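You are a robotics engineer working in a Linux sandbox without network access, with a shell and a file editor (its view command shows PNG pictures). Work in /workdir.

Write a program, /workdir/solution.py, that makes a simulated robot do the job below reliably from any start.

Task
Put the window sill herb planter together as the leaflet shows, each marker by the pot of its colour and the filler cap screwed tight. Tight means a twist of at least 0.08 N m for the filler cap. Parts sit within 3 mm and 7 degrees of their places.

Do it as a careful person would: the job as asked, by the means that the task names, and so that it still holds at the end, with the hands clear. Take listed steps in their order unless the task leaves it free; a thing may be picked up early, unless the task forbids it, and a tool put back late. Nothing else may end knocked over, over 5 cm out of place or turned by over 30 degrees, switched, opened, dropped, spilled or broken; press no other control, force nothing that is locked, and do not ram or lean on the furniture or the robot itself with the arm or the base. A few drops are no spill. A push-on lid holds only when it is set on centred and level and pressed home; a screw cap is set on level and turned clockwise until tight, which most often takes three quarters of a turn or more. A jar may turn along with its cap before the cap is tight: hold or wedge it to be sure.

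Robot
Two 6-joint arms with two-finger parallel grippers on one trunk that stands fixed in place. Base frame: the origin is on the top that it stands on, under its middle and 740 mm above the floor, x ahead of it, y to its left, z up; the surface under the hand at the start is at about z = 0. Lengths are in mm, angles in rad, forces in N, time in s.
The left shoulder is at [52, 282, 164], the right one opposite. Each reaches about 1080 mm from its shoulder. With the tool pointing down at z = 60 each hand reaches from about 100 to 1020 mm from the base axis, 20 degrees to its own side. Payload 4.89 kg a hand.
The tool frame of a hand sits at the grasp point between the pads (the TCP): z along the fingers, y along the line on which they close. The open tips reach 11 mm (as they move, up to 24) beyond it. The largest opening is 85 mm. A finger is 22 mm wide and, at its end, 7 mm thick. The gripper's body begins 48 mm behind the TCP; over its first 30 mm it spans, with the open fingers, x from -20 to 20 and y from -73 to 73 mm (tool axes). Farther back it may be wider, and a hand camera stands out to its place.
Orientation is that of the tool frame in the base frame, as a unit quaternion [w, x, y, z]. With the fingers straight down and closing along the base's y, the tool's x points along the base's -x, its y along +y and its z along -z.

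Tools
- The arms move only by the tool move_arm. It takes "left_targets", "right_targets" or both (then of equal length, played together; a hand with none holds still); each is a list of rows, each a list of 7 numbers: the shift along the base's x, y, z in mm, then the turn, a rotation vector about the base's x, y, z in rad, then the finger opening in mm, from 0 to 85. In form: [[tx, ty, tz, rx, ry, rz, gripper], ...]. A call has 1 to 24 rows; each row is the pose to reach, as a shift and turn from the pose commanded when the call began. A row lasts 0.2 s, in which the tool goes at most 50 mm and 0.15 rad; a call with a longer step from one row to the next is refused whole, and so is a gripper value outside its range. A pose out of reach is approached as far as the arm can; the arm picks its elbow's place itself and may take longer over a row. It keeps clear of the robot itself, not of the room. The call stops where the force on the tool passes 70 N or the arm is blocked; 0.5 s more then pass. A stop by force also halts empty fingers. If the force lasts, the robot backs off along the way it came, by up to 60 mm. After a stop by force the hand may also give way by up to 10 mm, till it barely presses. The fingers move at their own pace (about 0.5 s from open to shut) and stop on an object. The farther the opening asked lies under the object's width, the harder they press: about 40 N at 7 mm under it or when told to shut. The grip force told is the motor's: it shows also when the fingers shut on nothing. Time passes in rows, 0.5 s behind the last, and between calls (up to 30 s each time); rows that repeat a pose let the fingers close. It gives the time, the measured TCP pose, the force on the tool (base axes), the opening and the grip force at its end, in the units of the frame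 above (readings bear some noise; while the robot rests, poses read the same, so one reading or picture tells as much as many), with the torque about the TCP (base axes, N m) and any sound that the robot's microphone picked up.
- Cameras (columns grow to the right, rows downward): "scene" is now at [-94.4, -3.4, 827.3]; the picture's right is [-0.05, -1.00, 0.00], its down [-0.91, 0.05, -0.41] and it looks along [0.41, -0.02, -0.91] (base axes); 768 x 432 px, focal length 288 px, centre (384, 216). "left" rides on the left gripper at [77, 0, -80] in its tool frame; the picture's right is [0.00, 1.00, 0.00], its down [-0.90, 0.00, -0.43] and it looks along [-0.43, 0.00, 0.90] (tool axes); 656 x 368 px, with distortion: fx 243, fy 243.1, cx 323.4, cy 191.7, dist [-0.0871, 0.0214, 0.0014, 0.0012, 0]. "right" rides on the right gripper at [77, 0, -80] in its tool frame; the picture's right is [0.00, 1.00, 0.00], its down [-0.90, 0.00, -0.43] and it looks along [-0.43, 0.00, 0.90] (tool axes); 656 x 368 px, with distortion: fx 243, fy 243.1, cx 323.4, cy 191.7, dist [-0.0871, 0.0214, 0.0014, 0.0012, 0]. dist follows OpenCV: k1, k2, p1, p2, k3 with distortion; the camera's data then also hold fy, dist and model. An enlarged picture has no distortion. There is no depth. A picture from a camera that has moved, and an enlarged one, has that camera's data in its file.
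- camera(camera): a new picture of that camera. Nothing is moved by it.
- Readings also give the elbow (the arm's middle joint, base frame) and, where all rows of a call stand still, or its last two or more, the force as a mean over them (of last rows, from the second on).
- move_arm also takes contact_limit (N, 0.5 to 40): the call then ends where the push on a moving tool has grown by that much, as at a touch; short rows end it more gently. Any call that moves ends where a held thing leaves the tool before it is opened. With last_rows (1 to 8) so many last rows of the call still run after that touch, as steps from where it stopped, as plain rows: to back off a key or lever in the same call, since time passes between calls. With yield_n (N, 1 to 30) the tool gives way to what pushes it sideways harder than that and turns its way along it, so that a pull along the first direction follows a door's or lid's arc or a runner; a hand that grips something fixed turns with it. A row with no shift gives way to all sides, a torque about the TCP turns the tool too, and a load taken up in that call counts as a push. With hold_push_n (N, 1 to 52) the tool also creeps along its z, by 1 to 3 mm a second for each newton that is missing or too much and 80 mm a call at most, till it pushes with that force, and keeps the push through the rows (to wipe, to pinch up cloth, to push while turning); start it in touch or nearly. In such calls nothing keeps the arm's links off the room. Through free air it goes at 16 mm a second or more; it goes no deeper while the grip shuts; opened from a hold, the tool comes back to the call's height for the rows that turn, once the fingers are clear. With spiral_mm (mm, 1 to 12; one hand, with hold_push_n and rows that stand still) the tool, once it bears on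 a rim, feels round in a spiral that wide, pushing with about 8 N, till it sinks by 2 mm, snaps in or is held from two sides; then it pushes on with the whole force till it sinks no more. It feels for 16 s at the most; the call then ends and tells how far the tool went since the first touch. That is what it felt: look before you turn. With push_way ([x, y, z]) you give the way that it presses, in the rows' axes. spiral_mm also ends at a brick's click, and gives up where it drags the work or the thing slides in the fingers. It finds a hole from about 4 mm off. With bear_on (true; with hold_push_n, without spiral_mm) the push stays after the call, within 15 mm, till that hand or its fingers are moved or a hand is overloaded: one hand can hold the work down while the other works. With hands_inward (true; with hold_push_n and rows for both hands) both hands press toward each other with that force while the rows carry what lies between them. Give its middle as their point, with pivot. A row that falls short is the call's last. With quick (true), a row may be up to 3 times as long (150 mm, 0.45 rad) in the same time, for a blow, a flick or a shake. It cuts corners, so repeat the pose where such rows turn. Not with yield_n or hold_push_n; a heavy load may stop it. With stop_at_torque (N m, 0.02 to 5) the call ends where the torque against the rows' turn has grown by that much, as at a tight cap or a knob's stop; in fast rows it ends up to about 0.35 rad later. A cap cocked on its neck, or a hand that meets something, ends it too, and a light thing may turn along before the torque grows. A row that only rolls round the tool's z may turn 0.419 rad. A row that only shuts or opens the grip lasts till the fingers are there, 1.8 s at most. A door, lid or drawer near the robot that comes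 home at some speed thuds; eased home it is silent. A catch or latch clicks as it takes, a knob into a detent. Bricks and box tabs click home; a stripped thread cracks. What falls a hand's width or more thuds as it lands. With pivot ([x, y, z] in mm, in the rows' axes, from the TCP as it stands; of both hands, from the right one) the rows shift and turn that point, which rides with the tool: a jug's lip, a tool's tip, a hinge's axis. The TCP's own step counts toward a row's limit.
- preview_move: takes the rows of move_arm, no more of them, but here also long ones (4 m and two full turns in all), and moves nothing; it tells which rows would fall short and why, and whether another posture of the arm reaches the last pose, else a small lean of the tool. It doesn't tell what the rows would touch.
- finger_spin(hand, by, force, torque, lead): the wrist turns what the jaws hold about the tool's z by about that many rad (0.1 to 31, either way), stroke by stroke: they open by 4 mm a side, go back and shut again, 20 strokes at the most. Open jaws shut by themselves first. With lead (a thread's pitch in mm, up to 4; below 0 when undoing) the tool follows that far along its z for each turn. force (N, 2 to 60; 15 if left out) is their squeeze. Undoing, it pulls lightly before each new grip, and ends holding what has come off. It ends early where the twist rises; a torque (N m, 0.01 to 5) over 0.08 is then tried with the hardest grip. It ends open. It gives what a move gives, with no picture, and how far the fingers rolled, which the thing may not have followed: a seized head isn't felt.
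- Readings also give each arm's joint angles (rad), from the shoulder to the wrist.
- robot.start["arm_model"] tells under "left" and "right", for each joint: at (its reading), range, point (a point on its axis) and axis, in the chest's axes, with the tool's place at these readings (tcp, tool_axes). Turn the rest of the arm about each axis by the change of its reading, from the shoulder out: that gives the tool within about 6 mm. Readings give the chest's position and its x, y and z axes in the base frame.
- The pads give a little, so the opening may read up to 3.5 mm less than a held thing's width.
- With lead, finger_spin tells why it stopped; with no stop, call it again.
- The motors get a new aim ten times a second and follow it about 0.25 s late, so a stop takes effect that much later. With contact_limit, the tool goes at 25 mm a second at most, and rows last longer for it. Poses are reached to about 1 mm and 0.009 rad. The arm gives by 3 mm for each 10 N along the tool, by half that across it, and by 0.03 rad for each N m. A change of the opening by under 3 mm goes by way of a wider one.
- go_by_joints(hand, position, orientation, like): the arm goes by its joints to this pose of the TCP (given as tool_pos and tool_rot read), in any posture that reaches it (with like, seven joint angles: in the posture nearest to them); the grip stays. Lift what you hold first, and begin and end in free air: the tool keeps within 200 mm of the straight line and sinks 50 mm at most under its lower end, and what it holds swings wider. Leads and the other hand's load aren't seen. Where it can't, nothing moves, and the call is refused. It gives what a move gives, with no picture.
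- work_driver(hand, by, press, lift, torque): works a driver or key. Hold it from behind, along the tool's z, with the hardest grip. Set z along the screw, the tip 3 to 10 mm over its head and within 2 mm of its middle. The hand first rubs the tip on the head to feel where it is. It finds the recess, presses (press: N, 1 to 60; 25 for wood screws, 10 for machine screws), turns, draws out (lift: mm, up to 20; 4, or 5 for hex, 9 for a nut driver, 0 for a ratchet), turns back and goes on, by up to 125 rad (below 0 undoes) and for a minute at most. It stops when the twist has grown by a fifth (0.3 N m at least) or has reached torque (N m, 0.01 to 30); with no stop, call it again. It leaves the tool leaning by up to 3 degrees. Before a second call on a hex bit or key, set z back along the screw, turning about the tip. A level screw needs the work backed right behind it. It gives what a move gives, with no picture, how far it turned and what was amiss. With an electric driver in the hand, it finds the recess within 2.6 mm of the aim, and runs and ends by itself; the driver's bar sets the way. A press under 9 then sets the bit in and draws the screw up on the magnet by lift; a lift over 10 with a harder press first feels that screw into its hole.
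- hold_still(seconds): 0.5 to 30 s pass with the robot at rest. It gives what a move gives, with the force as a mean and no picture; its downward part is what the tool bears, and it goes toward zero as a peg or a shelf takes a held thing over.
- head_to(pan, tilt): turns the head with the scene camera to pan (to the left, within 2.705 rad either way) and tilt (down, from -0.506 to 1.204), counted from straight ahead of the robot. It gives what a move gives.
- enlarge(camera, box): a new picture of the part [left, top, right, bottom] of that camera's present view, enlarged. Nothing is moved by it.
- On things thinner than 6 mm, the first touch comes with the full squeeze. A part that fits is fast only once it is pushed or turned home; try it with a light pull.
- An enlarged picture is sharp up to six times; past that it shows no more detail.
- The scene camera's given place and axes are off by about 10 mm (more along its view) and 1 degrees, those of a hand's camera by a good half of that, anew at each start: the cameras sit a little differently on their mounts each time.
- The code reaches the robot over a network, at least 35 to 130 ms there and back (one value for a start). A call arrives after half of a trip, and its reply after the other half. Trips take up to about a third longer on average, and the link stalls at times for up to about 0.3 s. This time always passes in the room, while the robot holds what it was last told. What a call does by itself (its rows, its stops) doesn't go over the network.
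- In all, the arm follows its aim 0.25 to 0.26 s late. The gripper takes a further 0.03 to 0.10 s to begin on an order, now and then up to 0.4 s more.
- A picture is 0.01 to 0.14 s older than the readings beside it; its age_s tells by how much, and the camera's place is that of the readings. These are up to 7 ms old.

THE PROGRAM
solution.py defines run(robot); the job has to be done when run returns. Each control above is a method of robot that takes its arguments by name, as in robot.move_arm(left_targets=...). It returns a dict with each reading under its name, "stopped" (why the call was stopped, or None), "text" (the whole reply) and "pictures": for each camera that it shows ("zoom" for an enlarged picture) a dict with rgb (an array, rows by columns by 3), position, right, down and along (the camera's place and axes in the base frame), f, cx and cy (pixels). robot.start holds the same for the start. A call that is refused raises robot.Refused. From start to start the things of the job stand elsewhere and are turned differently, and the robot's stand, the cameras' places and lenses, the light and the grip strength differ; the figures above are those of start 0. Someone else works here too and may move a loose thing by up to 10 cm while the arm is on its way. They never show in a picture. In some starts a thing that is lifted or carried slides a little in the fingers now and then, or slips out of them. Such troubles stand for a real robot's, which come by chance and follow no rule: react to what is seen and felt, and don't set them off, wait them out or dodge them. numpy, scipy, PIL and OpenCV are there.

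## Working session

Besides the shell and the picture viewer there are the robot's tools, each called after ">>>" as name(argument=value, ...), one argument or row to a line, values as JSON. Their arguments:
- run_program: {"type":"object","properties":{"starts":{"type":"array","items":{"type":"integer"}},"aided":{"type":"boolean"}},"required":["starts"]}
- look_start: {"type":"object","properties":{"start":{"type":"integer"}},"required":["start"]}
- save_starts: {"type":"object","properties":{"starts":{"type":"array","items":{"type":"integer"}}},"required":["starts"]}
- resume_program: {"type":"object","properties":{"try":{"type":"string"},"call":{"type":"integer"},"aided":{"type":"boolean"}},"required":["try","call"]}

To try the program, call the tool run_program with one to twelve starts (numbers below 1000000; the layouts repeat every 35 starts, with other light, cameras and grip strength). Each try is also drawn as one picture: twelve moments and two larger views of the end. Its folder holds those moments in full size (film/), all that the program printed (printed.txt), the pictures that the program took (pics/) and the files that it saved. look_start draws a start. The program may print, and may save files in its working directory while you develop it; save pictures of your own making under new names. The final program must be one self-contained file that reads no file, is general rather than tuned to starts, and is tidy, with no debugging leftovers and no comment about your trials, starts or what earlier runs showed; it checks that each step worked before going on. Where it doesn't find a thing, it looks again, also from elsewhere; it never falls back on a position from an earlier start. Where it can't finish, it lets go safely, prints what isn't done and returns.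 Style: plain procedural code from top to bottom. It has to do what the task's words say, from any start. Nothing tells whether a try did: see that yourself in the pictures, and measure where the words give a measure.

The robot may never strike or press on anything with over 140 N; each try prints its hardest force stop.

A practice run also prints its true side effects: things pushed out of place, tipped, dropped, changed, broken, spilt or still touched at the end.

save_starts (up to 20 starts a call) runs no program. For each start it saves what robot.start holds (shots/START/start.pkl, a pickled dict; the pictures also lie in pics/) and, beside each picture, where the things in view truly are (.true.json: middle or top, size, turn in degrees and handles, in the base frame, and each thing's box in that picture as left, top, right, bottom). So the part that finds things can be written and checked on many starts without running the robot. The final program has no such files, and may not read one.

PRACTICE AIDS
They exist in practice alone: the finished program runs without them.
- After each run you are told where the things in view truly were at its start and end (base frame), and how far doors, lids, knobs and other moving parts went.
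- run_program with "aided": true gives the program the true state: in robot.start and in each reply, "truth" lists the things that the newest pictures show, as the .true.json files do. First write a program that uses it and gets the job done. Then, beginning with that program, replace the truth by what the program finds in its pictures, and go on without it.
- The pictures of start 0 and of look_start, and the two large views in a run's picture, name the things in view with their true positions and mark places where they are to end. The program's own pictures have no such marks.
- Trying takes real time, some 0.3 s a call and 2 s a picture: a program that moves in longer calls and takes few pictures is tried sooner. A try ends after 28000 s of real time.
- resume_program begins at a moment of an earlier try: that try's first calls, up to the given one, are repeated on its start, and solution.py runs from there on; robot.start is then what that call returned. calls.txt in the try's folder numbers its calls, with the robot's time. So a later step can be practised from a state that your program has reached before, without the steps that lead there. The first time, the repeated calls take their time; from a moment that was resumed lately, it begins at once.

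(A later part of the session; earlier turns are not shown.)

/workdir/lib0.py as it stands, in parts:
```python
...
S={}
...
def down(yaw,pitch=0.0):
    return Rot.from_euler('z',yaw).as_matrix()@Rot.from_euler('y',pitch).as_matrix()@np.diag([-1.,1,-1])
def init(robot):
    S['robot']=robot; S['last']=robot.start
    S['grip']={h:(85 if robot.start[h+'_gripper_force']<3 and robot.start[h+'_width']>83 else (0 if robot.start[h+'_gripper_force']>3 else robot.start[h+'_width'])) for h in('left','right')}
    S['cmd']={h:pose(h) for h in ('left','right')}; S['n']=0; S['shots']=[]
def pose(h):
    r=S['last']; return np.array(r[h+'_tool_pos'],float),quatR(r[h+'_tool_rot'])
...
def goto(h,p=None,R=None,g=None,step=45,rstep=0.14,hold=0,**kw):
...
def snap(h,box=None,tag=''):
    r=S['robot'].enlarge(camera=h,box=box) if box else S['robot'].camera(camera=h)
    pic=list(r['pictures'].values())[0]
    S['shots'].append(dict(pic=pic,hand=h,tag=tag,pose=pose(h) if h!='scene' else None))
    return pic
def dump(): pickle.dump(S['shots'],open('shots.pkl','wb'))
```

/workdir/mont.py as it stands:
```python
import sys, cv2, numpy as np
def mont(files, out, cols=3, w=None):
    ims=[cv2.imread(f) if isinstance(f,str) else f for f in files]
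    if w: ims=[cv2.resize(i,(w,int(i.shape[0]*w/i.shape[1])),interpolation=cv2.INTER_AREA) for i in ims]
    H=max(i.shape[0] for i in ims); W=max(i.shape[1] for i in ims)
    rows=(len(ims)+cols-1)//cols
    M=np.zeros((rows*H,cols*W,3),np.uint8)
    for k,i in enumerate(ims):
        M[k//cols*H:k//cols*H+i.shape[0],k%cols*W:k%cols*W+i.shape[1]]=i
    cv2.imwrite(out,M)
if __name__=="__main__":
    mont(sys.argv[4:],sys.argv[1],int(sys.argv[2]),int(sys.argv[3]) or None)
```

>>> run_program(
  starts=[0],
  aided=true,
)

```text
start 0: the program ran to its end; ended at 92 s after 91 calls; force stops 0; side effects: none; picture: runs/004_start0/film.png
truly, at the start (base frame, mm): planter trough middle [387.0, -38.0, 33.0], turned -89.0 degrees; planter lid middle [219.0, 8.0, 13.0], turned 86.0 degrees; wick cup middle [161.0, 225.0, 30.0], turned -105.0 degrees; basil pot middle [525.0, 325.0, 51.0], turned 157.0 degrees; basil marker middle [412.0, -309.0, 30.0], turned -92.0 degrees; wick cup middle [339.0, 291.0, 30.0], turned -142.0 degrees; sage pot middle [414.0, 193.0, 51.0], turned -56.0 degrees; sage marker middle [411.0, -364.0, 30.0], turned -92.0 degrees; wick cup middle [62.0, 230.0, 30.0], turned 79.0 degrees; chives pot middle [335.0, 189.0, 54.0], turned -5.0 degrees; chives marker middle [414.0, -254.0, 30.0], turned -92.0 degrees; gauge tube middle [473.0, -276.0, 49.0], turned -92.0 degrees; float stick middle [471.0, -346.0, 56.0], turned -92.0 degrees; filler cap middle [202.0, -221.0, 8.0], turned -102.0 degrees; leaflet middle [585.0, 21.0, 133.0], turned -88.0 degrees; parts holder middle [442.0, -310.0, 14.0], turned -92.0 degrees
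truly, at the end (base frame, mm): planter trough middle [387.0, -38.0, 33.0], turned -89.0 degrees; planter lid middle [219.0, 8.0, 13.0], turned 86.0 degrees; wick cup middle [161.0, 225.0, 30.0], turned -105.0 degrees; basil pot middle [525.0, 325.0, 51.0], turned 157.0 degrees; basil marker middle [412.0, -309.0, 30.0], turned -92.0 degrees; wick cup middle [339.0, 291.0, 30.0], turned -142.0 degrees; sage pot middle [414.0, 193.0, 51.0], turned -56.0 degrees; sage marker middle [411.0, -364.0, 30.0], turned -92.0 degrees; wick cup middle [62.0, 230.0, 30.0], turned 79.0 degrees; chives pot middle [335.0, 189.0, 54.0], turned -5.0 degrees; chives marker middle [414.0, -254.0, 30.0], turned -92.0 degrees; gauge tube middle [473.0, -276.0, 49.0], turned -92.0 degrees; float stick middle [471.0, -346.0, 56.0], turned -92.0 degrees; filler cap middle [202.0, -221.0, 8.0], turned -102.0 degrees; parts holder middle [442.0, -310.0, 14.0], turned -92.0 degrees; leaflet middle [585.0, 21.0, 133.0], turned -88.0 degrees
4] w 85.1 0.1 F [0.2, 0.7, -0.3] T [0.01, -0.02, 0.01] None  t 57.3
 r at [269.4 -81.7  79.6] err [-0.6 -1.7 -0.4] [0.004 0.002 0.002] w 85.1 0.1 F [1.6, 0.1, 0.4] T [0.0, 0.0, 0.01] None  t 58.5
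 r at [299.9 -38.1 201.1] err [-0.1 -0.1  1.1] [-0.002  0.     0.002] w 85.1 0.1 F [0.1, -0.3, -0.2] T [0.0, -0.04, -0.03] None  t 59.9
 r at [421.8 -37.9 200.5] err [1.8 0.1 0.5] [-0.     0.006  0.004] w 85.1 0.0 F [0.3, 0.6, -0.6] T [0.01, -0.04, -0.01] None  t 61.2
 r at [ 400.6 -310.3  200.5] err [ 0.6 -2.3  0.5] [0.006 0.    0.004] w 85.1 0.0 F [0.9, -0.2, 0.7] T [-0.01, 0.0, 0.01] None  t 63.5
 r at [ 451.  -308.9  160.6] err [ 1.  -0.9  0.6] [-0.002  0.006  0.004] w 85.1 0.0 F [0.2, -0.1, -0.8] T [-0.01, -0.01, -0.04] None  t 64.5
 r at [ 501.5 -308.9  159.5] err [ 1.5 -0.9 -0.5] [-0.002  0.004  0.002] w 85.1 0.0 F [-0.1, -0.4, -0.7] T [0.02, 0.03, 0.03] None  t 65.6
 r at [ 239.6 -221.8  158.8] err [-0.4 -0.8 -1.2] [-0.002 -0.004  0.002] w 85.1 0.1 F [-0.1, -0.1, 0.5] T [-0.01, -0.04, -0.03] None  t 67.8
 r at [ 239.7 -220.6   70.5] err [-0.3  0.4  0.5] [-0.002  0.004  0.002] w 85.1 0.0 F [-0.3, -0.1, 0.4] T [0.02, -0.02, -0.01] None  t 68.8
 r at [ 403.  -299.5  252.9] err [3.  0.5 2.9] [0.002 0.002 0.004] w 85.1 0.0 F [0.8, -0.7, 0.7] T [-0.04, -0.01, 0.02] None  t 70.8
 l at [299.6 100.3 249.7] err [-0.4  0.3 -0.3] [0.002 0.    0.   ] w 85.3 0.0 F [1.0, 0.4, -0.2] T [0.01, 0.02, 0.01] None  t 73.2
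 l at [250.5   7.9 161.4] err [ 0.5 -0.1  1.4] [ 0.004 -0.002  0.   ] w 85.3 0.0 F [0.6, -0.6, -0.2] T [0.01, -0.02, 0.0] None  t 74.6
 l at [229.1  -0.2 199.8] err [-0.9 -0.2 -0.2] [ 0.001 -0.002  0.001] w 85.3 0.1 F [0.5, -0.2, -0.4] T [0.02, 0.0, -0.05] None  t 77.1
 l at [249.8   0.7 199. ] err [-0.2  0.7 -1. ] [-0.002  0.002  0.   ] w 85.3 0.0 F [-0.4, -0.8, -0.7] T [0.01, 0.04, -0.02] None  t 79.7
 l at [231.  -19.9 219.7] err [ 1.   0.1 -0.3] [-0.001 -0.001  0.001] w 85.3 0.0 F [0.0, 0.6, -0.3] T [0.0, 0.0, -0.04] None  t 82.8
 l at [200.4   1.  159.5] err [ 0.4  1.  -0.5] [ 0.003  0.003 -0.005] w 85.3 0.0 F [-0.1, 0.4, 0.7] T [0.01, 0.0, 0.05] None  t 85.1
 l at [249.4   0.7 200.2] err [-0.6  0.7  0.2] [-0.004 -0.003 -0.001] w 85.3 0.1 F [0.0, -0.4, -0.2] T [0.0, 0.01, 0.01] None  t 88.0
 l at [299.5  -0.4 160.3] err [-0.5 -0.4  0.3] [ 0.003 -0.002  0.004] w 85.3 0.0 F [0.9, 0.0, 0.4] T [0.03, 0.0, -0.02] None  t 90.3
 l at [240.1   0.6 159.9] err [ 0.1  0.6 -0.1] [-0.006  0.002  0.002] w 85.3 0.0 F [-0.2, 0.3, 0.1] T [-0.02, -0.02, 0.05] None  t 91.8
```

```bash
cd /workdir; cut -c1-75 runs/004_start0/printed.txt | head -50; ls runs/004_start0 . 
```

```text
 l at [416.9 401.5 328.8] err [-3.1  1.5 -1.2] [-0.006 -0.004  0.   ] w 85.
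 r at [ 299.9 -100.2  247.3] err [-0.1 -0.2 -2.7] [-0.002 -0.004 -0.002] w 
 r at [250.7   7.4 158.9] err [ 0.7 -0.6 -1.1] [-0.006  0.    -0.002] w 85.
 r at [251.    7.3 159. ] err [ 1.  -0.7 -1. ] [0. 0. 0.] w 85.1 0.2 F [0.1
 r at [251.1   8.1 100.4] err [1.1 0.1 0.4] [0. 0. 0.] w 85.1 0.1 F [-0.6, 
 r at [250.6   8.1 100.2] err [0.6 0.1 0.2] [0. 0. 0.] w 85.1 0.1 F [-0.2, 
 r at [280.5 -59.4 129.2] err [ 0.5  0.6 -0.8] [0.006 0.002 0.   ] w 85.1 0
 r at [280.5 -59.4 129.1] err [ 0.5  0.6 -0.9] [0. 0. 0.] w 85.1 0.0 F [-0.
 r at [230.9  -0.4 199.3] err [ 0.9 -0.4 -0.7] [-0.003 -0.001 -0.003] w 85.
 r at [230.8  -0.4 199.5] err [ 0.8 -0.4 -0.5] [-0.003 -0.001 -0.001] w 85.
 r at [229.7 -20.1 220. ] err [-0.3 -0.1  0. ] [0.006 0.    0.002] w 85.1 0
 r at [229.8 -20.  219.8] err [-0.2  0.  -0.2] [0.003 0.    0.005] w 85.1 0
 r at [250.5  -0.3 199.6] err [ 0.5 -0.3 -0.4] [0.002 0.004 0.002] w 85.1 0
 r at [250.3  -0.4 199.5] err [ 0.3 -0.4 -0.5] [-0.     0.004 -0.   ] w 85.
 r at [250.   30.1 199.7] err [ 0.   0.1 -0.3] [-0.001  0.002  0.003] w 85.
 r at [249.9  30.3 199.6] err [-0.1  0.3 -0.4] [-0.001  0.002  0.001] w 85.
 r at [229.9  30.5 220. ] err [-0.1  0.5  0. ] [ 0.001 -0.001  0.001] w 85.
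 r at [230.2  30.4 219.3] err [ 0.2  0.4 -0.7] [ 0.001 -0.001 -0.002] w 85.
 r at [199.9  20.6 160.4] err [-0.1  0.6  0.4] [ 0.     0.    -0.001] w 85.
 r at [200.2  20.5 160.3] err [0.2 0.5 0.3] [ 0.     0.    -0.003] w 85.1 0
 r at [249.5   0.2 200.3] err [-0.5  0.2  0.3] [-0.002  0.003 -0.003] w 85.
 r at [249.5   0.2 200.4] err [-0.5  0.2  0.4] [ 0.001  0.003 -0.002] w 85.
 r at [250.2   0.  199.8] err [ 0.2  0.  -0.2] [ 0.002 -0.     0.002] w 85.
 r at [249.9   0.  199.9] err [-0.1  0.  -0.1] [ 0.002 -0.     0.002] w 85.
 r at [301.7  -1.3 158.9] err [ 1.7 -1.3 -1.1] [ 0.002 -0.     0.002] w 85.
 r at [301.6  -1.3 158.9] err [ 1.6 -1.3 -1.1] [ 0.    -0.004  0.002] w 85.
 r at [240.7   0.2 160. ] err [0.7 0.2 0. ] [-0.    -0.002  0.002] w 85.1 0
 r at [240.9   0.2 160. ] err [0.9 0.2 0. ] [-0.     0.002  0.002] w 85.1 0
 r at [240.9   0.2 160. ] err [0.6 0.2 0. ] [-0.     0.002  0.004] w 85.1 0
 r at [240.9   0.2 160. ] err [0.3 0.2 0. ] [-0.     0.002  0.004] w 85.1 0
 r at [240.9   0.2 160. ] err [-0.   0.2  0. ] [-0.     0.002  0.004] w 85.
 r at [242.6   0.1 160. ] err [0.7 0.1 0. ] [-0.     0.002  0.002] w 85.1 0
 r at [242.6   0.  159.9] err [ 1.   0.  -0.1] [-0.     0.002  0.002] w 85.
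 r at [241.4   0.3 161.2] err [0.1 0.3 1.2] [-0.     0.     0.004] w 85.1 0
 r at [240.5   0.3 160. ] err [0.2 0.3 0. ] [-0.002  0.002  0.004] w 85.1 0
 r at [240.5   0.4 160.1] err [0.2 0.1 0.1] [-0.     0.002  0.002] w 85.1 0
 r at [240.5   0.4 160.1] err [ 0.2 -0.2  0.1] [-0.     0.002  0.002] w 85.
 r at [240.5   1.5 160.3] err [ 0.2 -0.1  0.3] [-0.002  0.002  0.004] w 85.
 r at [240.5   1.4 160.3] err [0.2 0.3 0.3] [-0.     0.002  0.002] w 85.1 0
 r at [240.4   0.5 160. ] err [ 0.1 -0.1  0. ] [-0.     0.002  0.002] w 85.
 r at [240.4   0.2 159. ] err [ 0.1 -0.4 -0.5] [-0.002  0.002  0.002] w 85.
 r at [240.4   0.1 157.9] err [ 0.1 -0.5 -1.1] [-0.002  0.002  0.002] w 85.
 r at [240.4   0.3 159. ] err [ 0.1 -0.3 -1. ] [-0.     0.002  0.002] w 85.
 r at [271.1 108.7  79.2] err [ 1.1  0.7 -0.8] [-0.006  0.002  0.002] w 85.
 r at [269.6  -1.4  80.2] err [-0.4 -1.4  0.2] [0.006 0.    0.004] w 85.1 0
 r at [269.4 -81.7  79.6] err [-0.6 -1.7 -0.4] [0.004 0.002 0.002] w 85.1 0
 r at [299.9 -38.1 201.1] err [-0.1 -0.1  1.1] [-0.002  0.     0.002] w 85.
 r at [421.8 -37.9 200.5] err [1.8 0.1 0.5] [-0.     0.006  0.004] w 85.1 0
 r at [ 400.6 -310.3  200.5] err [ 0.6 -2.3  0.5] [0.006 0.    0.004] w 85.
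 r at [ 451.  -308.9  160.6] err [ 1.  -0.9  0.6] [-0.002  0.006  0.004] w 
.:
lib0.py
mont.py
pics
runs
shots
solution.py
start0
v

runs/004_start0:
calls.txt
film
film.png
pics
printed.txt
shots.pkl
solution.py
```

```bash
cd /workdir; cat > vis0.py <<'EOF'
import numpy as np, cv2, pickle
from scipy.spatial.transform import Rotation as Rot
from scipy.optimize import least_squares
from scipy.ndimage import map_coordinates
np.set_printoptions(suppress=True,linewidth=200,precision=3)
def camR(pic):
    R=np.array([pic['right'],pic['down'],pic['along']],float).T
    u,_,vt=np.linalg.svd(R); return u@vt
def corrected(pic,c):
    R=camR(pic); return np.array(pic['position'])+R@c[:3], R@Rot.from_rotvec(c[3:]).as_matrix()
def proj(pic,c,P):
    p,R=corrected(pic,c); q=(P-p)@R
    return np.stack([pic['f']*q[...,0]/q[...,2]+pic['cx']-0.5,pic['f']*q[...,1]/q[...,2]+pic['cy']-0.5],-1)
def back(pic,c,uv,z):
    p,R=corrected(pic,c); uv=np.asarray(uv,float)
    d=np.stack([(uv[...,0]+0.5-pic['cx'])/pic['f'],(uv[...,1]+0.5-pic['cy'])/pic['f'],np.ones(uv.shape[:-1])],-1)@R.T
    return p+d*((z-p[2])/d[...,2])[...,None]
def rectify(pic,c,z,x0,y0,yaw,w,h,s):
    u,v=np.meshgrid((np.arange(int(w*s))+.5)/s-w/2,h/2-(np.arange(int(h*s))+.5)/s)
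    P=np.stack([x0+u*np.cos(yaw)-v*np.sin(yaw),y0+u*np.sin(yaw)+v*np.cos(yaw),np.full(u.shape,z)],-1)
    uv=proj(pic,c,P).astype(np.float32)
    return cv2.remap(pic['rgb'],uv[...,0],uv[...,1],cv2.INTER_CUBIC)
def grid(im,w,h,s,st=10):
    im=im.copy()
    for u in np.arange(-int(w/2/st)*st,w/2,st): 
        x=int((u+w/2)*s); cv2.line(im,(x,0),(x,12 if u%50 else 24),(255,0,255),1); 
        if u%(2*st)==0: cv2.putText(im,str(int(u)),(x+2,24),0,0.4,(255,255,0),1)
    for v in np.arange(-int(h/2/st)*st,h/2,st):
        y=int((h/2-v)*s); cv2.line(im,(0,y),(12,y),(255,0,255),1); cv2.putText(im,str(int(v)),(14,y+4),0,0.4,(255,255,0),1)
    return im
def save(f,im): cv2.imwrite(f,im[...,::-1])
EOF
cat > t1.py <<'EOF'
from vis0 import *
sh=pickle.load(open('runs/004_start0/shots.pkl','rb'))
print([(s['hand'],s['tag']) for s in sh])
ims=[grid(rectify(sh[i]['pic'],np.zeros(6),13,219,8,np.radians(86),340,130,3),340,130,3) for i in (0,4,7)]
save('v/m1.png',np.vstack(ims))
EOF
python3 t1.py
```

```text
[('right', 'lid'), ('right', 'lid'), ('right', 'lid'), ('right', 'lid'), ('right', 'lid'), ('right', 'lid'), ('right', 'lid'), ('right', 'lid'), ('right', 'lid'), ('right', 'lid'), ('right', 'lid'), ('right', 'lid'), ('right', 'lid'), ('right', 'lidend'), ('right', 'lidmid'), ('right', 'lidmid'), ('right', 'trough'), ('right', 'holder'), ('right', 'holder'), ('right', 'cap'), ('left', 'lid'), ('left', 'lid'), ('left', 'lid'), ('left', 'lid'), ('left', 'lid'), ('left', 'lid'), ('left', 'lid'), ('left', 'lid')]
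```

View /workdir/v/m1.png

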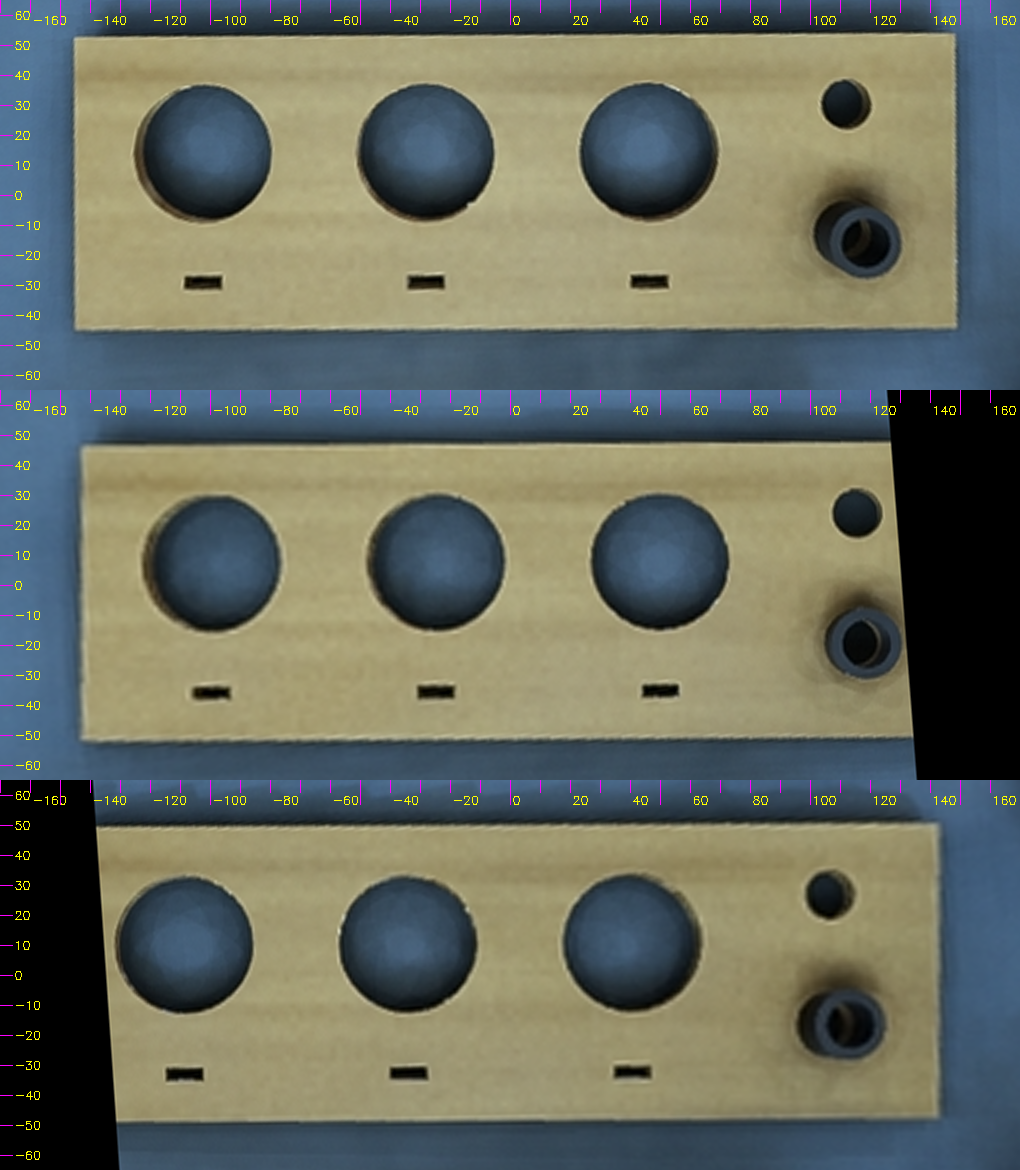

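```bash
cd /workdir; cat > t2.py <<'EOF'
from vis0 import *
sh=pickle.load(open('runs/004_start0/shots.pkl','rb'))
views=[s for s in sh if s['tag'].startswith('lid')]
def circ(cx,cy,r,n):
    a=np.arange(n)*2*np.pi/n; d=np.stack([np.cos(a),np.sin(a)],1); return np.array([cx,cy])+r*d,-d
def rect(cx,cy,w,h,nw,nh,sg,m=0.85):
    P=[];N=[]
    for s in(-1,1):
        for t in np.linspace(-m,m,nw): P.append([cx+t*w/2,cy+s*h/2]);N.append([0,s*sg])
        for t in np.linspace(-m,m,nh)*(1 if nh>2 else .3): P.append([cx+s*w/2,cy+t*h/2]);N.append([s*sg,0])
    return np.array(P),np.array(N,float)
def model(g):
    L,W,x1,x2,x3,hy,hr,sy,sw,shh,gx,gy,gr,s1,s2,s3=g
    parts=[rect(0,0,L,W,50,20,1,.95)]+[circ(x,hy,hr,36) for x in(x1,x2,x3)]+[rect(x,sy,sw,shh,6,2,-1,.7) for x in(s1,s2,s3)]+[circ(gx,gy,gr,24)]
    return np.vstack([p[0] for p in parts]),np.vstack([p[1] for p in parts])
def world(P,l):
    c,s=np.cos(l[2]),np.sin(l[2]); return np.stack([l[0]+c*P[:,0]-s*P[:,1],l[1]+s*P[:,0]+c*P[:,1],np.full(len(P),l[3])],1)
def edges(v,c,l,g,rng):
    P,N=model(g); pic=v['pic']
    uv=proj(pic,c,world(P,l)); T=np.stack([-N[:,1],N[:,0]],1)
    t=proj(pic,c,world(P+T*.1,l))-uv; n=np.stack([-t[:,1],t[:,0]],1); n/=np.linalg.norm(n,axis=1)[:,None]
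    o=proj(pic,c,world(P+N*.1,l))-uv; n*=np.sign((o*n).sum(1))[:,None]
    im=cv2.GaussianBlur(pic['rgb'][...,0].astype(np.float32),(0,0),0.8)
    s=np.arange(-rng,rng+.01,.25); Q=uv[:,None]+n[:,None]*s[None,:,None]
    pr=map_coordinates(im,[Q[...,1],Q[...,0]],order=3,cval=np.nan,mode='nearest')
    gr=-(pr[:,2:]-pr[:,:-2])*2; k=np.argmax(gr[:,1:-1],1)+1; i=np.arange(len(k))
    a,b,cc=gr[i,k-1],gr[i,k],gr[i,k+1]; off=s[k+1]+.25*np.clip(.5*(a-cc)/(a-2*b+cc-1e-9),-1,1)
    H,W=im.shape
    ok=(b>10)&(uv[:,0]>rng)&(uv[:,0]<W-rng)&(uv[:,1]>rng)&(uv[:,1]<H-rng)&(b>=a)&(b>=cc)
    return ok,uv+n*off[:,None],n
g=np.array([300,100,-106,-30,46,10,23.3,-34,12.6,4.6,112,26,8.3,-106,-30,46.])
x=np.r_[219,8,np.radians(86),11,np.zeros(12),g]
def cam(x,v): return x[4:10] if v['hand']=='right' else x[10:16]
for it,rng in enumerate([14,14,8,4,2,2,2]):
    E=[edges(v,cam(x,v),x[:4],x[16:],rng) for v in views]
    def res(x,split=False):
        P=world(model(x[16:])[0],x[:4])
        r=[((proj(v['pic'],cam(x,v),P)-e[1])*e[2]).sum(1)[e[0]] for v,e in zip(views,E)]
        if split: return r
        return np.concatenate(r+[(x[16:]-g)*(30 if it<3 else 0.001)])
    x=least_squares(res,x,loss='cauchy',f_scale=max(.3,rng/8),x_scale='jac').x
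    print(rng,x[:2],np.degrees(x[2]),x[3],x[4:16])
print(x[16:]); print([round(float(np.median(abs(r))),2) for r in res(x,True)])
pickle.dump(x,open('cal0.pkl','wb'))
EOF
python3 t2.py
```

```text
14 [219.275   7.801] 86.32337866220931 12.980210423086469 [-0.834  5.94  -2.515  0.002 -0.003 -0.003 -0.178  2.531 -2.319  0.002  0.001  0.015]
14 [219.285   7.823] 86.33031868006789 12.991685558443116 [-0.839  6.074 -2.515  0.003 -0.003 -0.003 -0.032  2.634 -2.441  0.002  0.001  0.015]
8 [219.314   7.886] 86.3254007947423 13.030787268608414 [-0.721  6.134 -2.493  0.003 -0.003 -0.003  0.227  2.886 -2.416  0.003  0.     0.015]
4 [219.358   8.006] 86.33328444306353 13.086347224649623 [-0.548  6.205 -2.311  0.003 -0.003 -0.003  0.653  3.24  -2.175  0.004 -0.001  0.015]
2 [219.379   8.124] 86.31867888482624 12.99076442816551 [-0.388  6.137 -2.218  0.003 -0.004 -0.003  0.92   2.227 -2.235  0.    -0.001  0.015]
2 [219.384   8.133] 86.31668501241231 12.969216791352693 [-0.378  6.13  -2.204  0.003 -0.004 -0.003  0.936  1.988 -2.284 -0.001 -0.001  0.015]
2 [219.384   8.134] 86.31624632244488 12.96486641273896 [-0.376  6.128 -2.202  0.003 -0.004 -0.003  0.942  1.95  -2.29  -0.001 -0.001  0.015]
[ 299.694   99.962 -105.959  -30.002   45.949    9.941   23.415  -33.998   12.742    4.384  112.94    25.95     8.359 -105.966  -30.013   45.964]
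[0.11, 0.1, 0.11, 0.18, 0.17, 0.08, 0.11, 0.16, 0.13, 0.14, 0.12, 0.24, 0.17, 0.35, 0.42, 0.33, 0.16, 0.98, 0.11, 0.84, 0.2, 0.73, 0.13, 0.14]
```

```bash
cd /workdir; cat > t3.py <<'EOF'
exec(open('t2.py').read().split("g=np.array([300")[0])
x=pickle.load(open('cal0.pkl','rb'))
g=np.array([300,100,-106,-30,46,10,23.4,-34,12.8,4.4,113,26,8.4,-106,-30,46.])
for v in views:
    c=(x[4:10] if v['hand']=='right' else x[10:16]).copy(); l=x[:4].copy()
    for rng in (8,6,4,2,2):
        e=edges(v,c,l,g,rng)
        f=lambda q:((proj(v['pic'],c,world(model(g)[0],q))-e[1])*e[2]).sum(1)[e[0]]
        l=least_squares(f,l,loss='cauchy',f_scale=max(.3,rng/8),x_scale='jac').x
    l2=x[:4].copy();
    f2=lambda q:((proj(v['pic'],q,world(model(g)[0],l2))-e[1])*e[2]).sum(1)[e[0]]
    c2=least_squares(f2,c,loss='cauchy',f_scale=.3,x_scale='jac').x
    print(v['hand'],l[:2],np.degrees(l[2]).round(2),l[3].round(2),np.median(abs(f(l))).round(2),e[0].sum(),c2[:3],c2[3:]*1000,np.median(abs(f2(c2))).round(2),v['pic']['age_s'])
EOF
python3 t3.py
```

```text
right [219.508   8.168] 86.31 12.86 0.08 318 [-0.377  6.386 -2.26 ] [ 4.263 -3.902 -3.404] 0.08 0.039
right [219.407   8.022] 86.32 12.93 0.08 319 [-0.196  6.038 -2.261] [ 2.396 -4.133 -3.251] 0.08 0.033
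right [219.342   8.28 ] 86.32 12.74 0.08 311 [-0.438  6.014 -2.531] [ 1.53  -4.203 -3.304] 0.08 0.047
right [219.412   8.405] 86.31 12.76 0.1 307 [ 0.779  6.644 -2.183] [ 3.822 -7.93  -5.247] 0.1 0.024
right [219.575   8.203] 86.34 12.64 0.1 291 [ 0.68   5.824 -2.463] [ 1.409 -7.738 -4.674] 0.11 0.048
right [219.382   8.105] 86.33 12.78 0.07 320 [-0.423  6.438 -2.299] [ 3.723 -3.671 -2.988] 0.08 0.022
right [219.344   8.166] 86.34 12.68 0.11 284 [-0.968  5.889 -2.48 ] [ 1.821 -2.28  -2.157] 0.1 0.024
right [219.483   8.193] 86.32 12.38 0.13 293 [ 0.043  5.578 -2.885] [ 0.535 -4.841 -3.563] 0.11 0.054
right [219.36    8.415] 86.3 12.7 0.1 307 [ 0.437  5.869 -2.597] [ 2.204 -5.805 -4.232] 0.08 0.049
right [219.54    8.273] 86.33 12.73 0.11 308 [-0.345  5.447 -2.559] [ 0.951 -3.738 -2.857] 0.1 0.054
right [219.318   8.226] 86.31 12.77 0.07 319 [-0.63   6.39  -2.311] [ 3.311 -3.333 -3.163] 0.07 0.041
right [219.461   7.759] 86.3 12.71 0.09 314 [-0.225  5.469 -2.65 ] [ 0.428 -3.098 -3.29 ] 0.08 0.022
right [219.534   8.275] 86.32 12.99 0.07 320 [-0.54   6.267 -2.178] [ 4.081 -3.783 -3.115] 0.07 0.043
right [219.331   8.105] 86.29 12.74 0.21 102 [-1.384  5.932 -2.558] [ 0.923  1.972 -1.775] 0.24 0.036
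right [219.281   8.096] 86.32 12.93 0.24 124 [ 0.741  4.799 -2.676] [ -5.729 -10.442  -3.707] 0.24 0.036
right [219.496   8.116] 86.37 12.5 0.3 120 [ 0.754  5.27  -2.754] [ -2.596 -10.636  -3.847] 0.24 0.022
left [219.57   7.99] 86.29 12.71 0.08 320 [ 1.078  1.804 -2.62 ] [-1.28  -0.527 14.466] 0.08 0.021
left [218.185   7.779] 86.29 12.87 0.06 317 [ 0.032  2.377 -2.077] [-1.914 -0.915 14.371] 0.05 0.03
left [219.332   7.981] 86.3 12.88 0.07 320 [ 1.008  2.352 -2.257] [ 0.267 -0.383 14.826] 0.07 0.038
left [220.16    6.619] 86.32 12.63 0.08 295 [ 0.896  0.486 -3.224] [-1.609 -2.931 13.994] 0.08 0.046
left [219.076   5.636] 86.29 12.89 0.06 305 [-0.733  0.614 -3.057] [-0.157 -1.082 14.462] 0.06 0.04
left [220.039   7.082] 86.3 12.78 0.07 308 [ 1.246  0.839 -2.982] [-1.052 -1.5   14.228] 0.06 0.051
left [219.246   8.121] 86.29 12.6 0.08 318 [ 0.946  1.171 -2.916] [-4.715 -0.582 14.539] 0.07 0.022
left [219.259   8.127] 86.29 13.0 0.09 319 [ 0.983  2.294 -2.155] [ 0.115 -0.729 14.559] 0.09 0.032
```

```bash
cd /workdir; cat > t4.py <<'EOF'
from vis0 import *
sh=pickle.load(open('runs/004_start0/shots.pkl','rb'))
c=pickle.load(open('cal0.pkl','rb'))[4:10]
a=grid(rectify(sh[16]['pic'],c,66,387,-38,np.radians(-89),340,130,3),340,130,3)
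b=grid(rectify(sh[17]['pic'],c,28,442,-310,np.radians(-92),204,130,5),204,130,5)
save('v/m1.png',np.vstack([a,b]))
from mont import mont
mont([sh[i]['pic']['rgb'][...,::-1] for i in (17,18,19,13)],'v/m2.png',2)
EOF
python3 t4.py
```

```text
(no output)
```

View /workdir/v/m1.png

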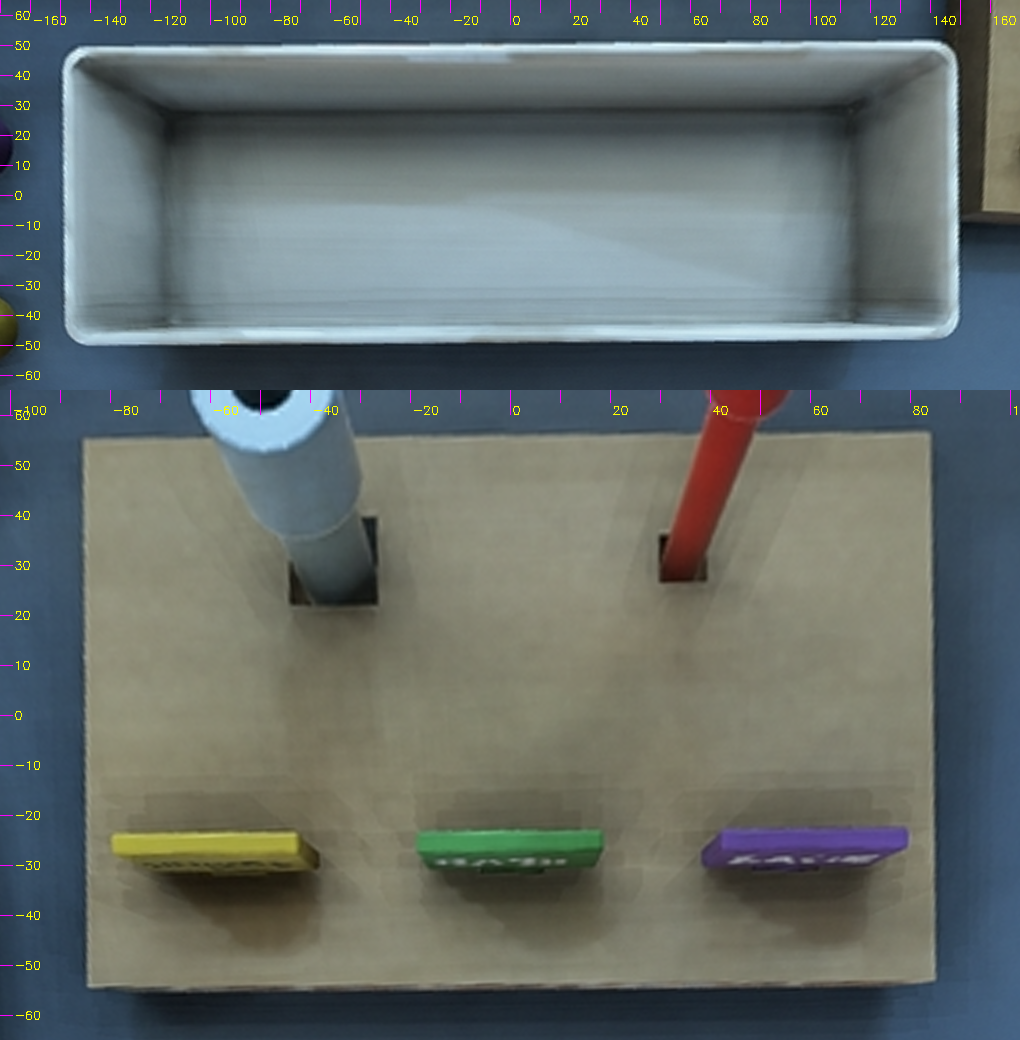

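View /workdir/v/m2.png

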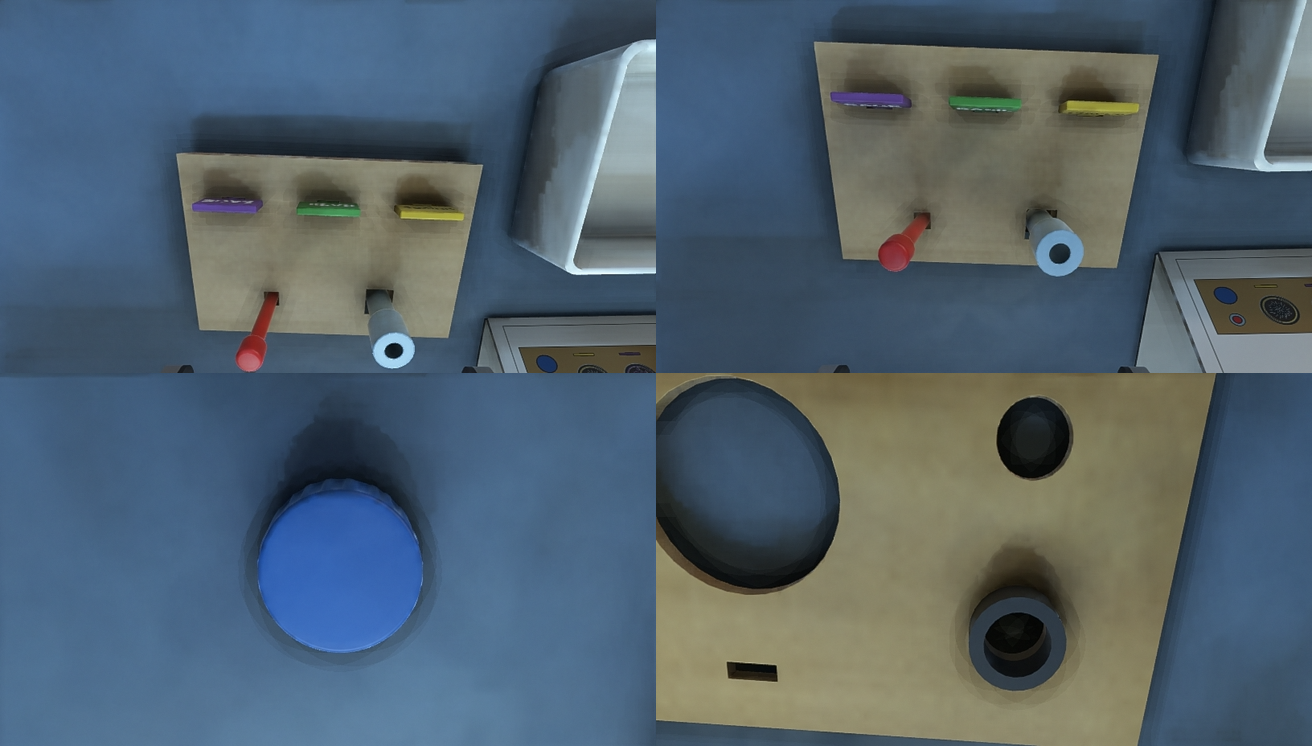

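```bash
cd /workdir; cat >> lib0.py <<'EOF'
def tip(w): return np.sqrt(57.5**2-(w/2-5.5)**2)-33
def fine(h,p,R=None,tol=0.35):
    p=np.array(p,float); goto(h,p,R)
    for i in range(3):
        e=p-pose(h)[0]
        if np.abs(e[:2]).max()<tol: break
        goto(h,S['cmd'][h][0]+e)
def at(l,u,v): 
    c,s=np.cos(l[2]),np.sin(l[2]); return np.array([l[0]+c*u-s*v,l[1]+s*u+c*v])
def truth(name):
    return [t for t in S['robot'].camera(camera='scene')['truth'] if name in t['name']]
FULL=[60,0,596,300]
EOF
cat lib0.py > solution.py; cat >> solution.py <<'EOF'
def run(robot):
    init(robot)
    h='right'
    lid=[219.4,8.15,np.radians(86.32)]
    tr=[386.9,-38,np.radians(-88.7)]
    goto('left',[420,400,330],down(0))
    goto(h,[300,-100,250],down(1.0))
    g=at(lid,8,10); yaw=lid[2]+np.pi/2
    goto(h,[*g,120],down(yaw),g=62)
    fine(h,[*g,45])
    goto(h,[*g,26],step=10,contact_limit=10)
    goto(h,g=0); snap(h)
    goto(h,[*g,60],step=20); snap(h,FULL,'held')
    goto(h,[280,-20,160])
    goto(h,[280,-20,160],down(1.5)); 
    yaw=tr[2]+np.pi/2
    goto(h,[280,-20,160],down(yaw)); snap(h,FULL,'held')
    goto(h,[330,-20,300],down(yaw,0.9)); snap('scene',[280,60,490,180]); 
    goto(h,[330,-20,300],down(yaw,0.0)); goto(h,[330,-20,300],down(yaw,-0.6)); snap('scene',[280,40,490,160]); 
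    g=at(tr,8,10)
    goto(h,[*g,160],down(yaw)); snap(h,FULL,'held')
    fine(h,[*g,98]); snap(h,FULL,'held')
    p=S['cmd'][h][0]
    goto(h,[*p[:2],78],step=3,contact_limit=8); snap(h,FULL,'held')
    dump()
EOF
```

```text
(no output)
```

>>> run_program(
  starts=[0],
  aided=true,
)

```text
start 0: the program ran to its end; ended at 34 s after 28 calls; force stops 0; side effects: hp deck is still touched; picture: runs/005_start0/film.png
truly, at the start (base frame, mm): planter trough middle [387.0, -38.0, 33.0], turned -89.0 degrees; planter lid middle [219.0, 8.0, 13.0], turned 86.0 degrees; wick cup middle [161.0, 225.0, 30.0], turned -105.0 degrees; basil pot middle [525.0, 325.0, 51.0], turned 157.0 degrees; basil marker middle [412.0, -309.0, 30.0], turned -92.0 degrees; wick cup middle [339.0, 291.0, 30.0], turned -142.0 degrees; sage pot middle [414.0, 193.0, 51.0], turned -56.0 degrees; sage marker middle [411.0, -364.0, 30.0], turned -92.0 degrees; wick cup middle [62.0, 230.0, 30.0], turned 79.0 degrees; chives pot middle [335.0, 189.0, 54.0], turned -5.0 degrees; chives marker middle [414.0, -254.0, 30.0], turned -92.0 degrees; gauge tube middle [473.0, -276.0, 49.0], turned -92.0 degrees; float stick middle [471.0, -346.0, 56.0], turned -92.0 degrees; filler cap middle [202.0, -221.0, 8.0], turned -102.0 degrees; leaflet middle [585.0, 21.0, 133.0], turned -88.0 degrees; parts holder middle [442.0, -310.0, 14.0], turned -92.0 degrees
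truly, at the end (base frame, mm): planter trough middle [387.0, -38.0, 33.0], turned -89.0 degrees; planter lid middle [388.0, -38.0, 72.0], turned -89.0 degrees; wick cup middle [161.0, 225.0, 30.0], turned -105.0 degrees; basil pot middle [525.0, 325.0, 51.0], turned 157.0 degrees; basil marker middle [412.0, -309.0, 30.0], turned -92.0 degrees; wick cup middle [339.0, 291.0, 30.0], turned -142.0 degrees; sage pot middle [414.0, 193.0, 51.0], turned -56.0 degrees; sage marker middle [411.0, -364.0, 30.0], turned -92.0 degrees; wick cup middle [62.0, 230.0, 30.0], turned 79.0 degrees; chives pot middle [335.0, 189.0, 54.0], turned -5.0 degrees; chives marker middle [414.0, -254.0, 30.0], turned -92.0 degrees; gauge tube middle [473.0, -276.0, 49.0], turned -92.0 degrees; float stick middle [471.0, -346.0, 56.0], turned -92.0 degrees; filler cap middle [202.0, -221.0, 8.0], turned -102.0 degrees; leaflet middle [585.0, 21.0, 133.0], turned -88.0 degrees; parts holder middle [442.0, -310.0, 14.0], turned -92.0 degrees
3
 r at [210.4  17.5  45.3] err [ 0.9 -0.5 -0.9] [-0.002 -0.004 -0.002] w 62.1 0.0 F [0.6, -0.6, -0.1] T [0.05, -0.01, 0.0] None  t 9.1
 r at [209.7  17.5  45.1] err [ 0.7  0.3 -0.8] [-0.002 -0.004 -0.002] w 62.1 0.1 F [-0.2, -0.2, 0.6] T [-0.03, 0.01, -0.01] None  t 10.0
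 r at [209.7  17.5  45.1] err [ 0.5  1.  -0.7] [-0.002 -0.004 -0.002] w 62.1 0.1 F [0.3, 0.1, 0.0] T [-0.01, -0.03, -0.02] None  t 10.8
 r at [210.3  17.9  25.5] err [ 0.4  1.1 -0.5] [-0.002 -0.004 -0.002] w 62.1 0.1 F [0.1, 0.3, 0.3] T [-0.01, -0.01, 0.01] None  t 12.2
 r at [210.3  17.9  25.8] err [ 0.4  1.1 -0.2] [-0.    -0.004 -0.002] w 30.3 40.2 F [-0.1, 0.6, 3.1] T [-0.08, 0.12, -0.04] None  t 13.8
 r at [209.8  18.2  60. ] err [-0.1  1.4  0. ] [-0.    -0.004 -0.002] w 30.3 40.2 F [0.2, 0.5, -1.8] T [0.03, 0.03, 0.01] None  t 14.9
 r at [277.9 -19.9 159.9] err [-2.1  0.1 -0.1] [-0.002 -0.002 -0.002] w 30.3 39.6 F [0.5, -1.0, -2.0] T [0.01, 0.05, 0.03] None  t 16.3
 r at [280.4 -19.4 159.5] err [ 0.4  0.6 -0.5] [0.001 0.001 0.003] w 30.3 39.8 F [0.2, -0.2, -1.3] T [0.0, 0.0, 0.0] None  t 19.3
 r at [280.1 -20.6 160. ] err [ 0.1 -0.6  0. ] [ 0.004 -0.002 -0.001] w 30.3 40.1 F [0.3, 0.1, -0.9] T [-0.01, -0.02, -0.03] None  t 22.2
 r at [331.6 -19.6 299.5] err [ 1.6  0.4 -0.5] [ 0.006  0.001 -0.006] w 30.3 40.3 F [0.2, 0.9, -1.7] T [-0.01, -0.01, 0.03] None  t 24.3
 r at [329.3 -19.5 299.1] err [-0.7  0.5 -0.9] [ 0.002  0.    -0.005] w 30.3 39.5 F [0.6, 0.2, -1.9] T [-0.04, -0.03, 0.01] None  t 26.5
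 r at [329.6 -20.  300.1] err [-0.4  0.   0.1] [ 0.004 -0.001 -0.001] w 30.3 40.2 F [0.4, 0.7, -0.9] T [0.02, 0.02, 0.04] None  t 28.1
 r at [396.7 -44.4 158.9] err [-0.4  1.4 -1.1] [ 0.004  0.    -0.001] w 30.3 39.7 F [0.0, -0.1, -0.3] T [0.0, -0.01, 0.03] None  t 29.8
 r at [396.2 -44.6  98.1] err [-0.9  1.2  0.1] [ 0.002 -0.002 -0.001] w 30.3 39.9 F [-0.2, -0.4, -0.6] T [0.01, 0.01, -0.02] None  t 31.0
 r at [397.2 -46.   97.5] err [-0.8  0.9 -0.4] [ 0.002 -0.002 -0.001] w 30.3 39.7 F [0.6, -0.5, -0.4] T [0.0, -0.03, 0.02] None  t 31.8
 r at [398.1 -45.9  85.6] err [0.1 1.  7.6] [-0.     0.002 -0.001] w 30.3 40.2 F [-0.5, -0.6, 1.0] T [0.25, -0.06, 0.17] stopped in row 7 (right hand): the force on the tool changed by as much as was asked; the commanded pose now lies on the row's line, as far along as the tool got  t 33.9
    ["stopped in row 7 (right hand): the force on the tool changed by as much as was asked; the commanded pose now lies on the row's line, as far along as the tool got"]
```

```bash
cd /workdir; python3 mont.py v/m1.png 2 0 $(ls runs/005_start0/pics/*.png | grep -v 000_); ls runs/005_start0/pics/
```

```text
000_left.json
000_left.png
000_right.json
000_right.png
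000_scene.json
000_scene.png
012_right.json
012_right.png
014_zoom.json
014_zoom.png
019_zoom.json
019_zoom.png
021_zoom.json
021_zoom.png
025_zoom.json
025_zoom.png
028_zoom.json
028_zoom.png
031_zoom.json
031_zoom.png
033_zoom.json
033_zoom.png
```

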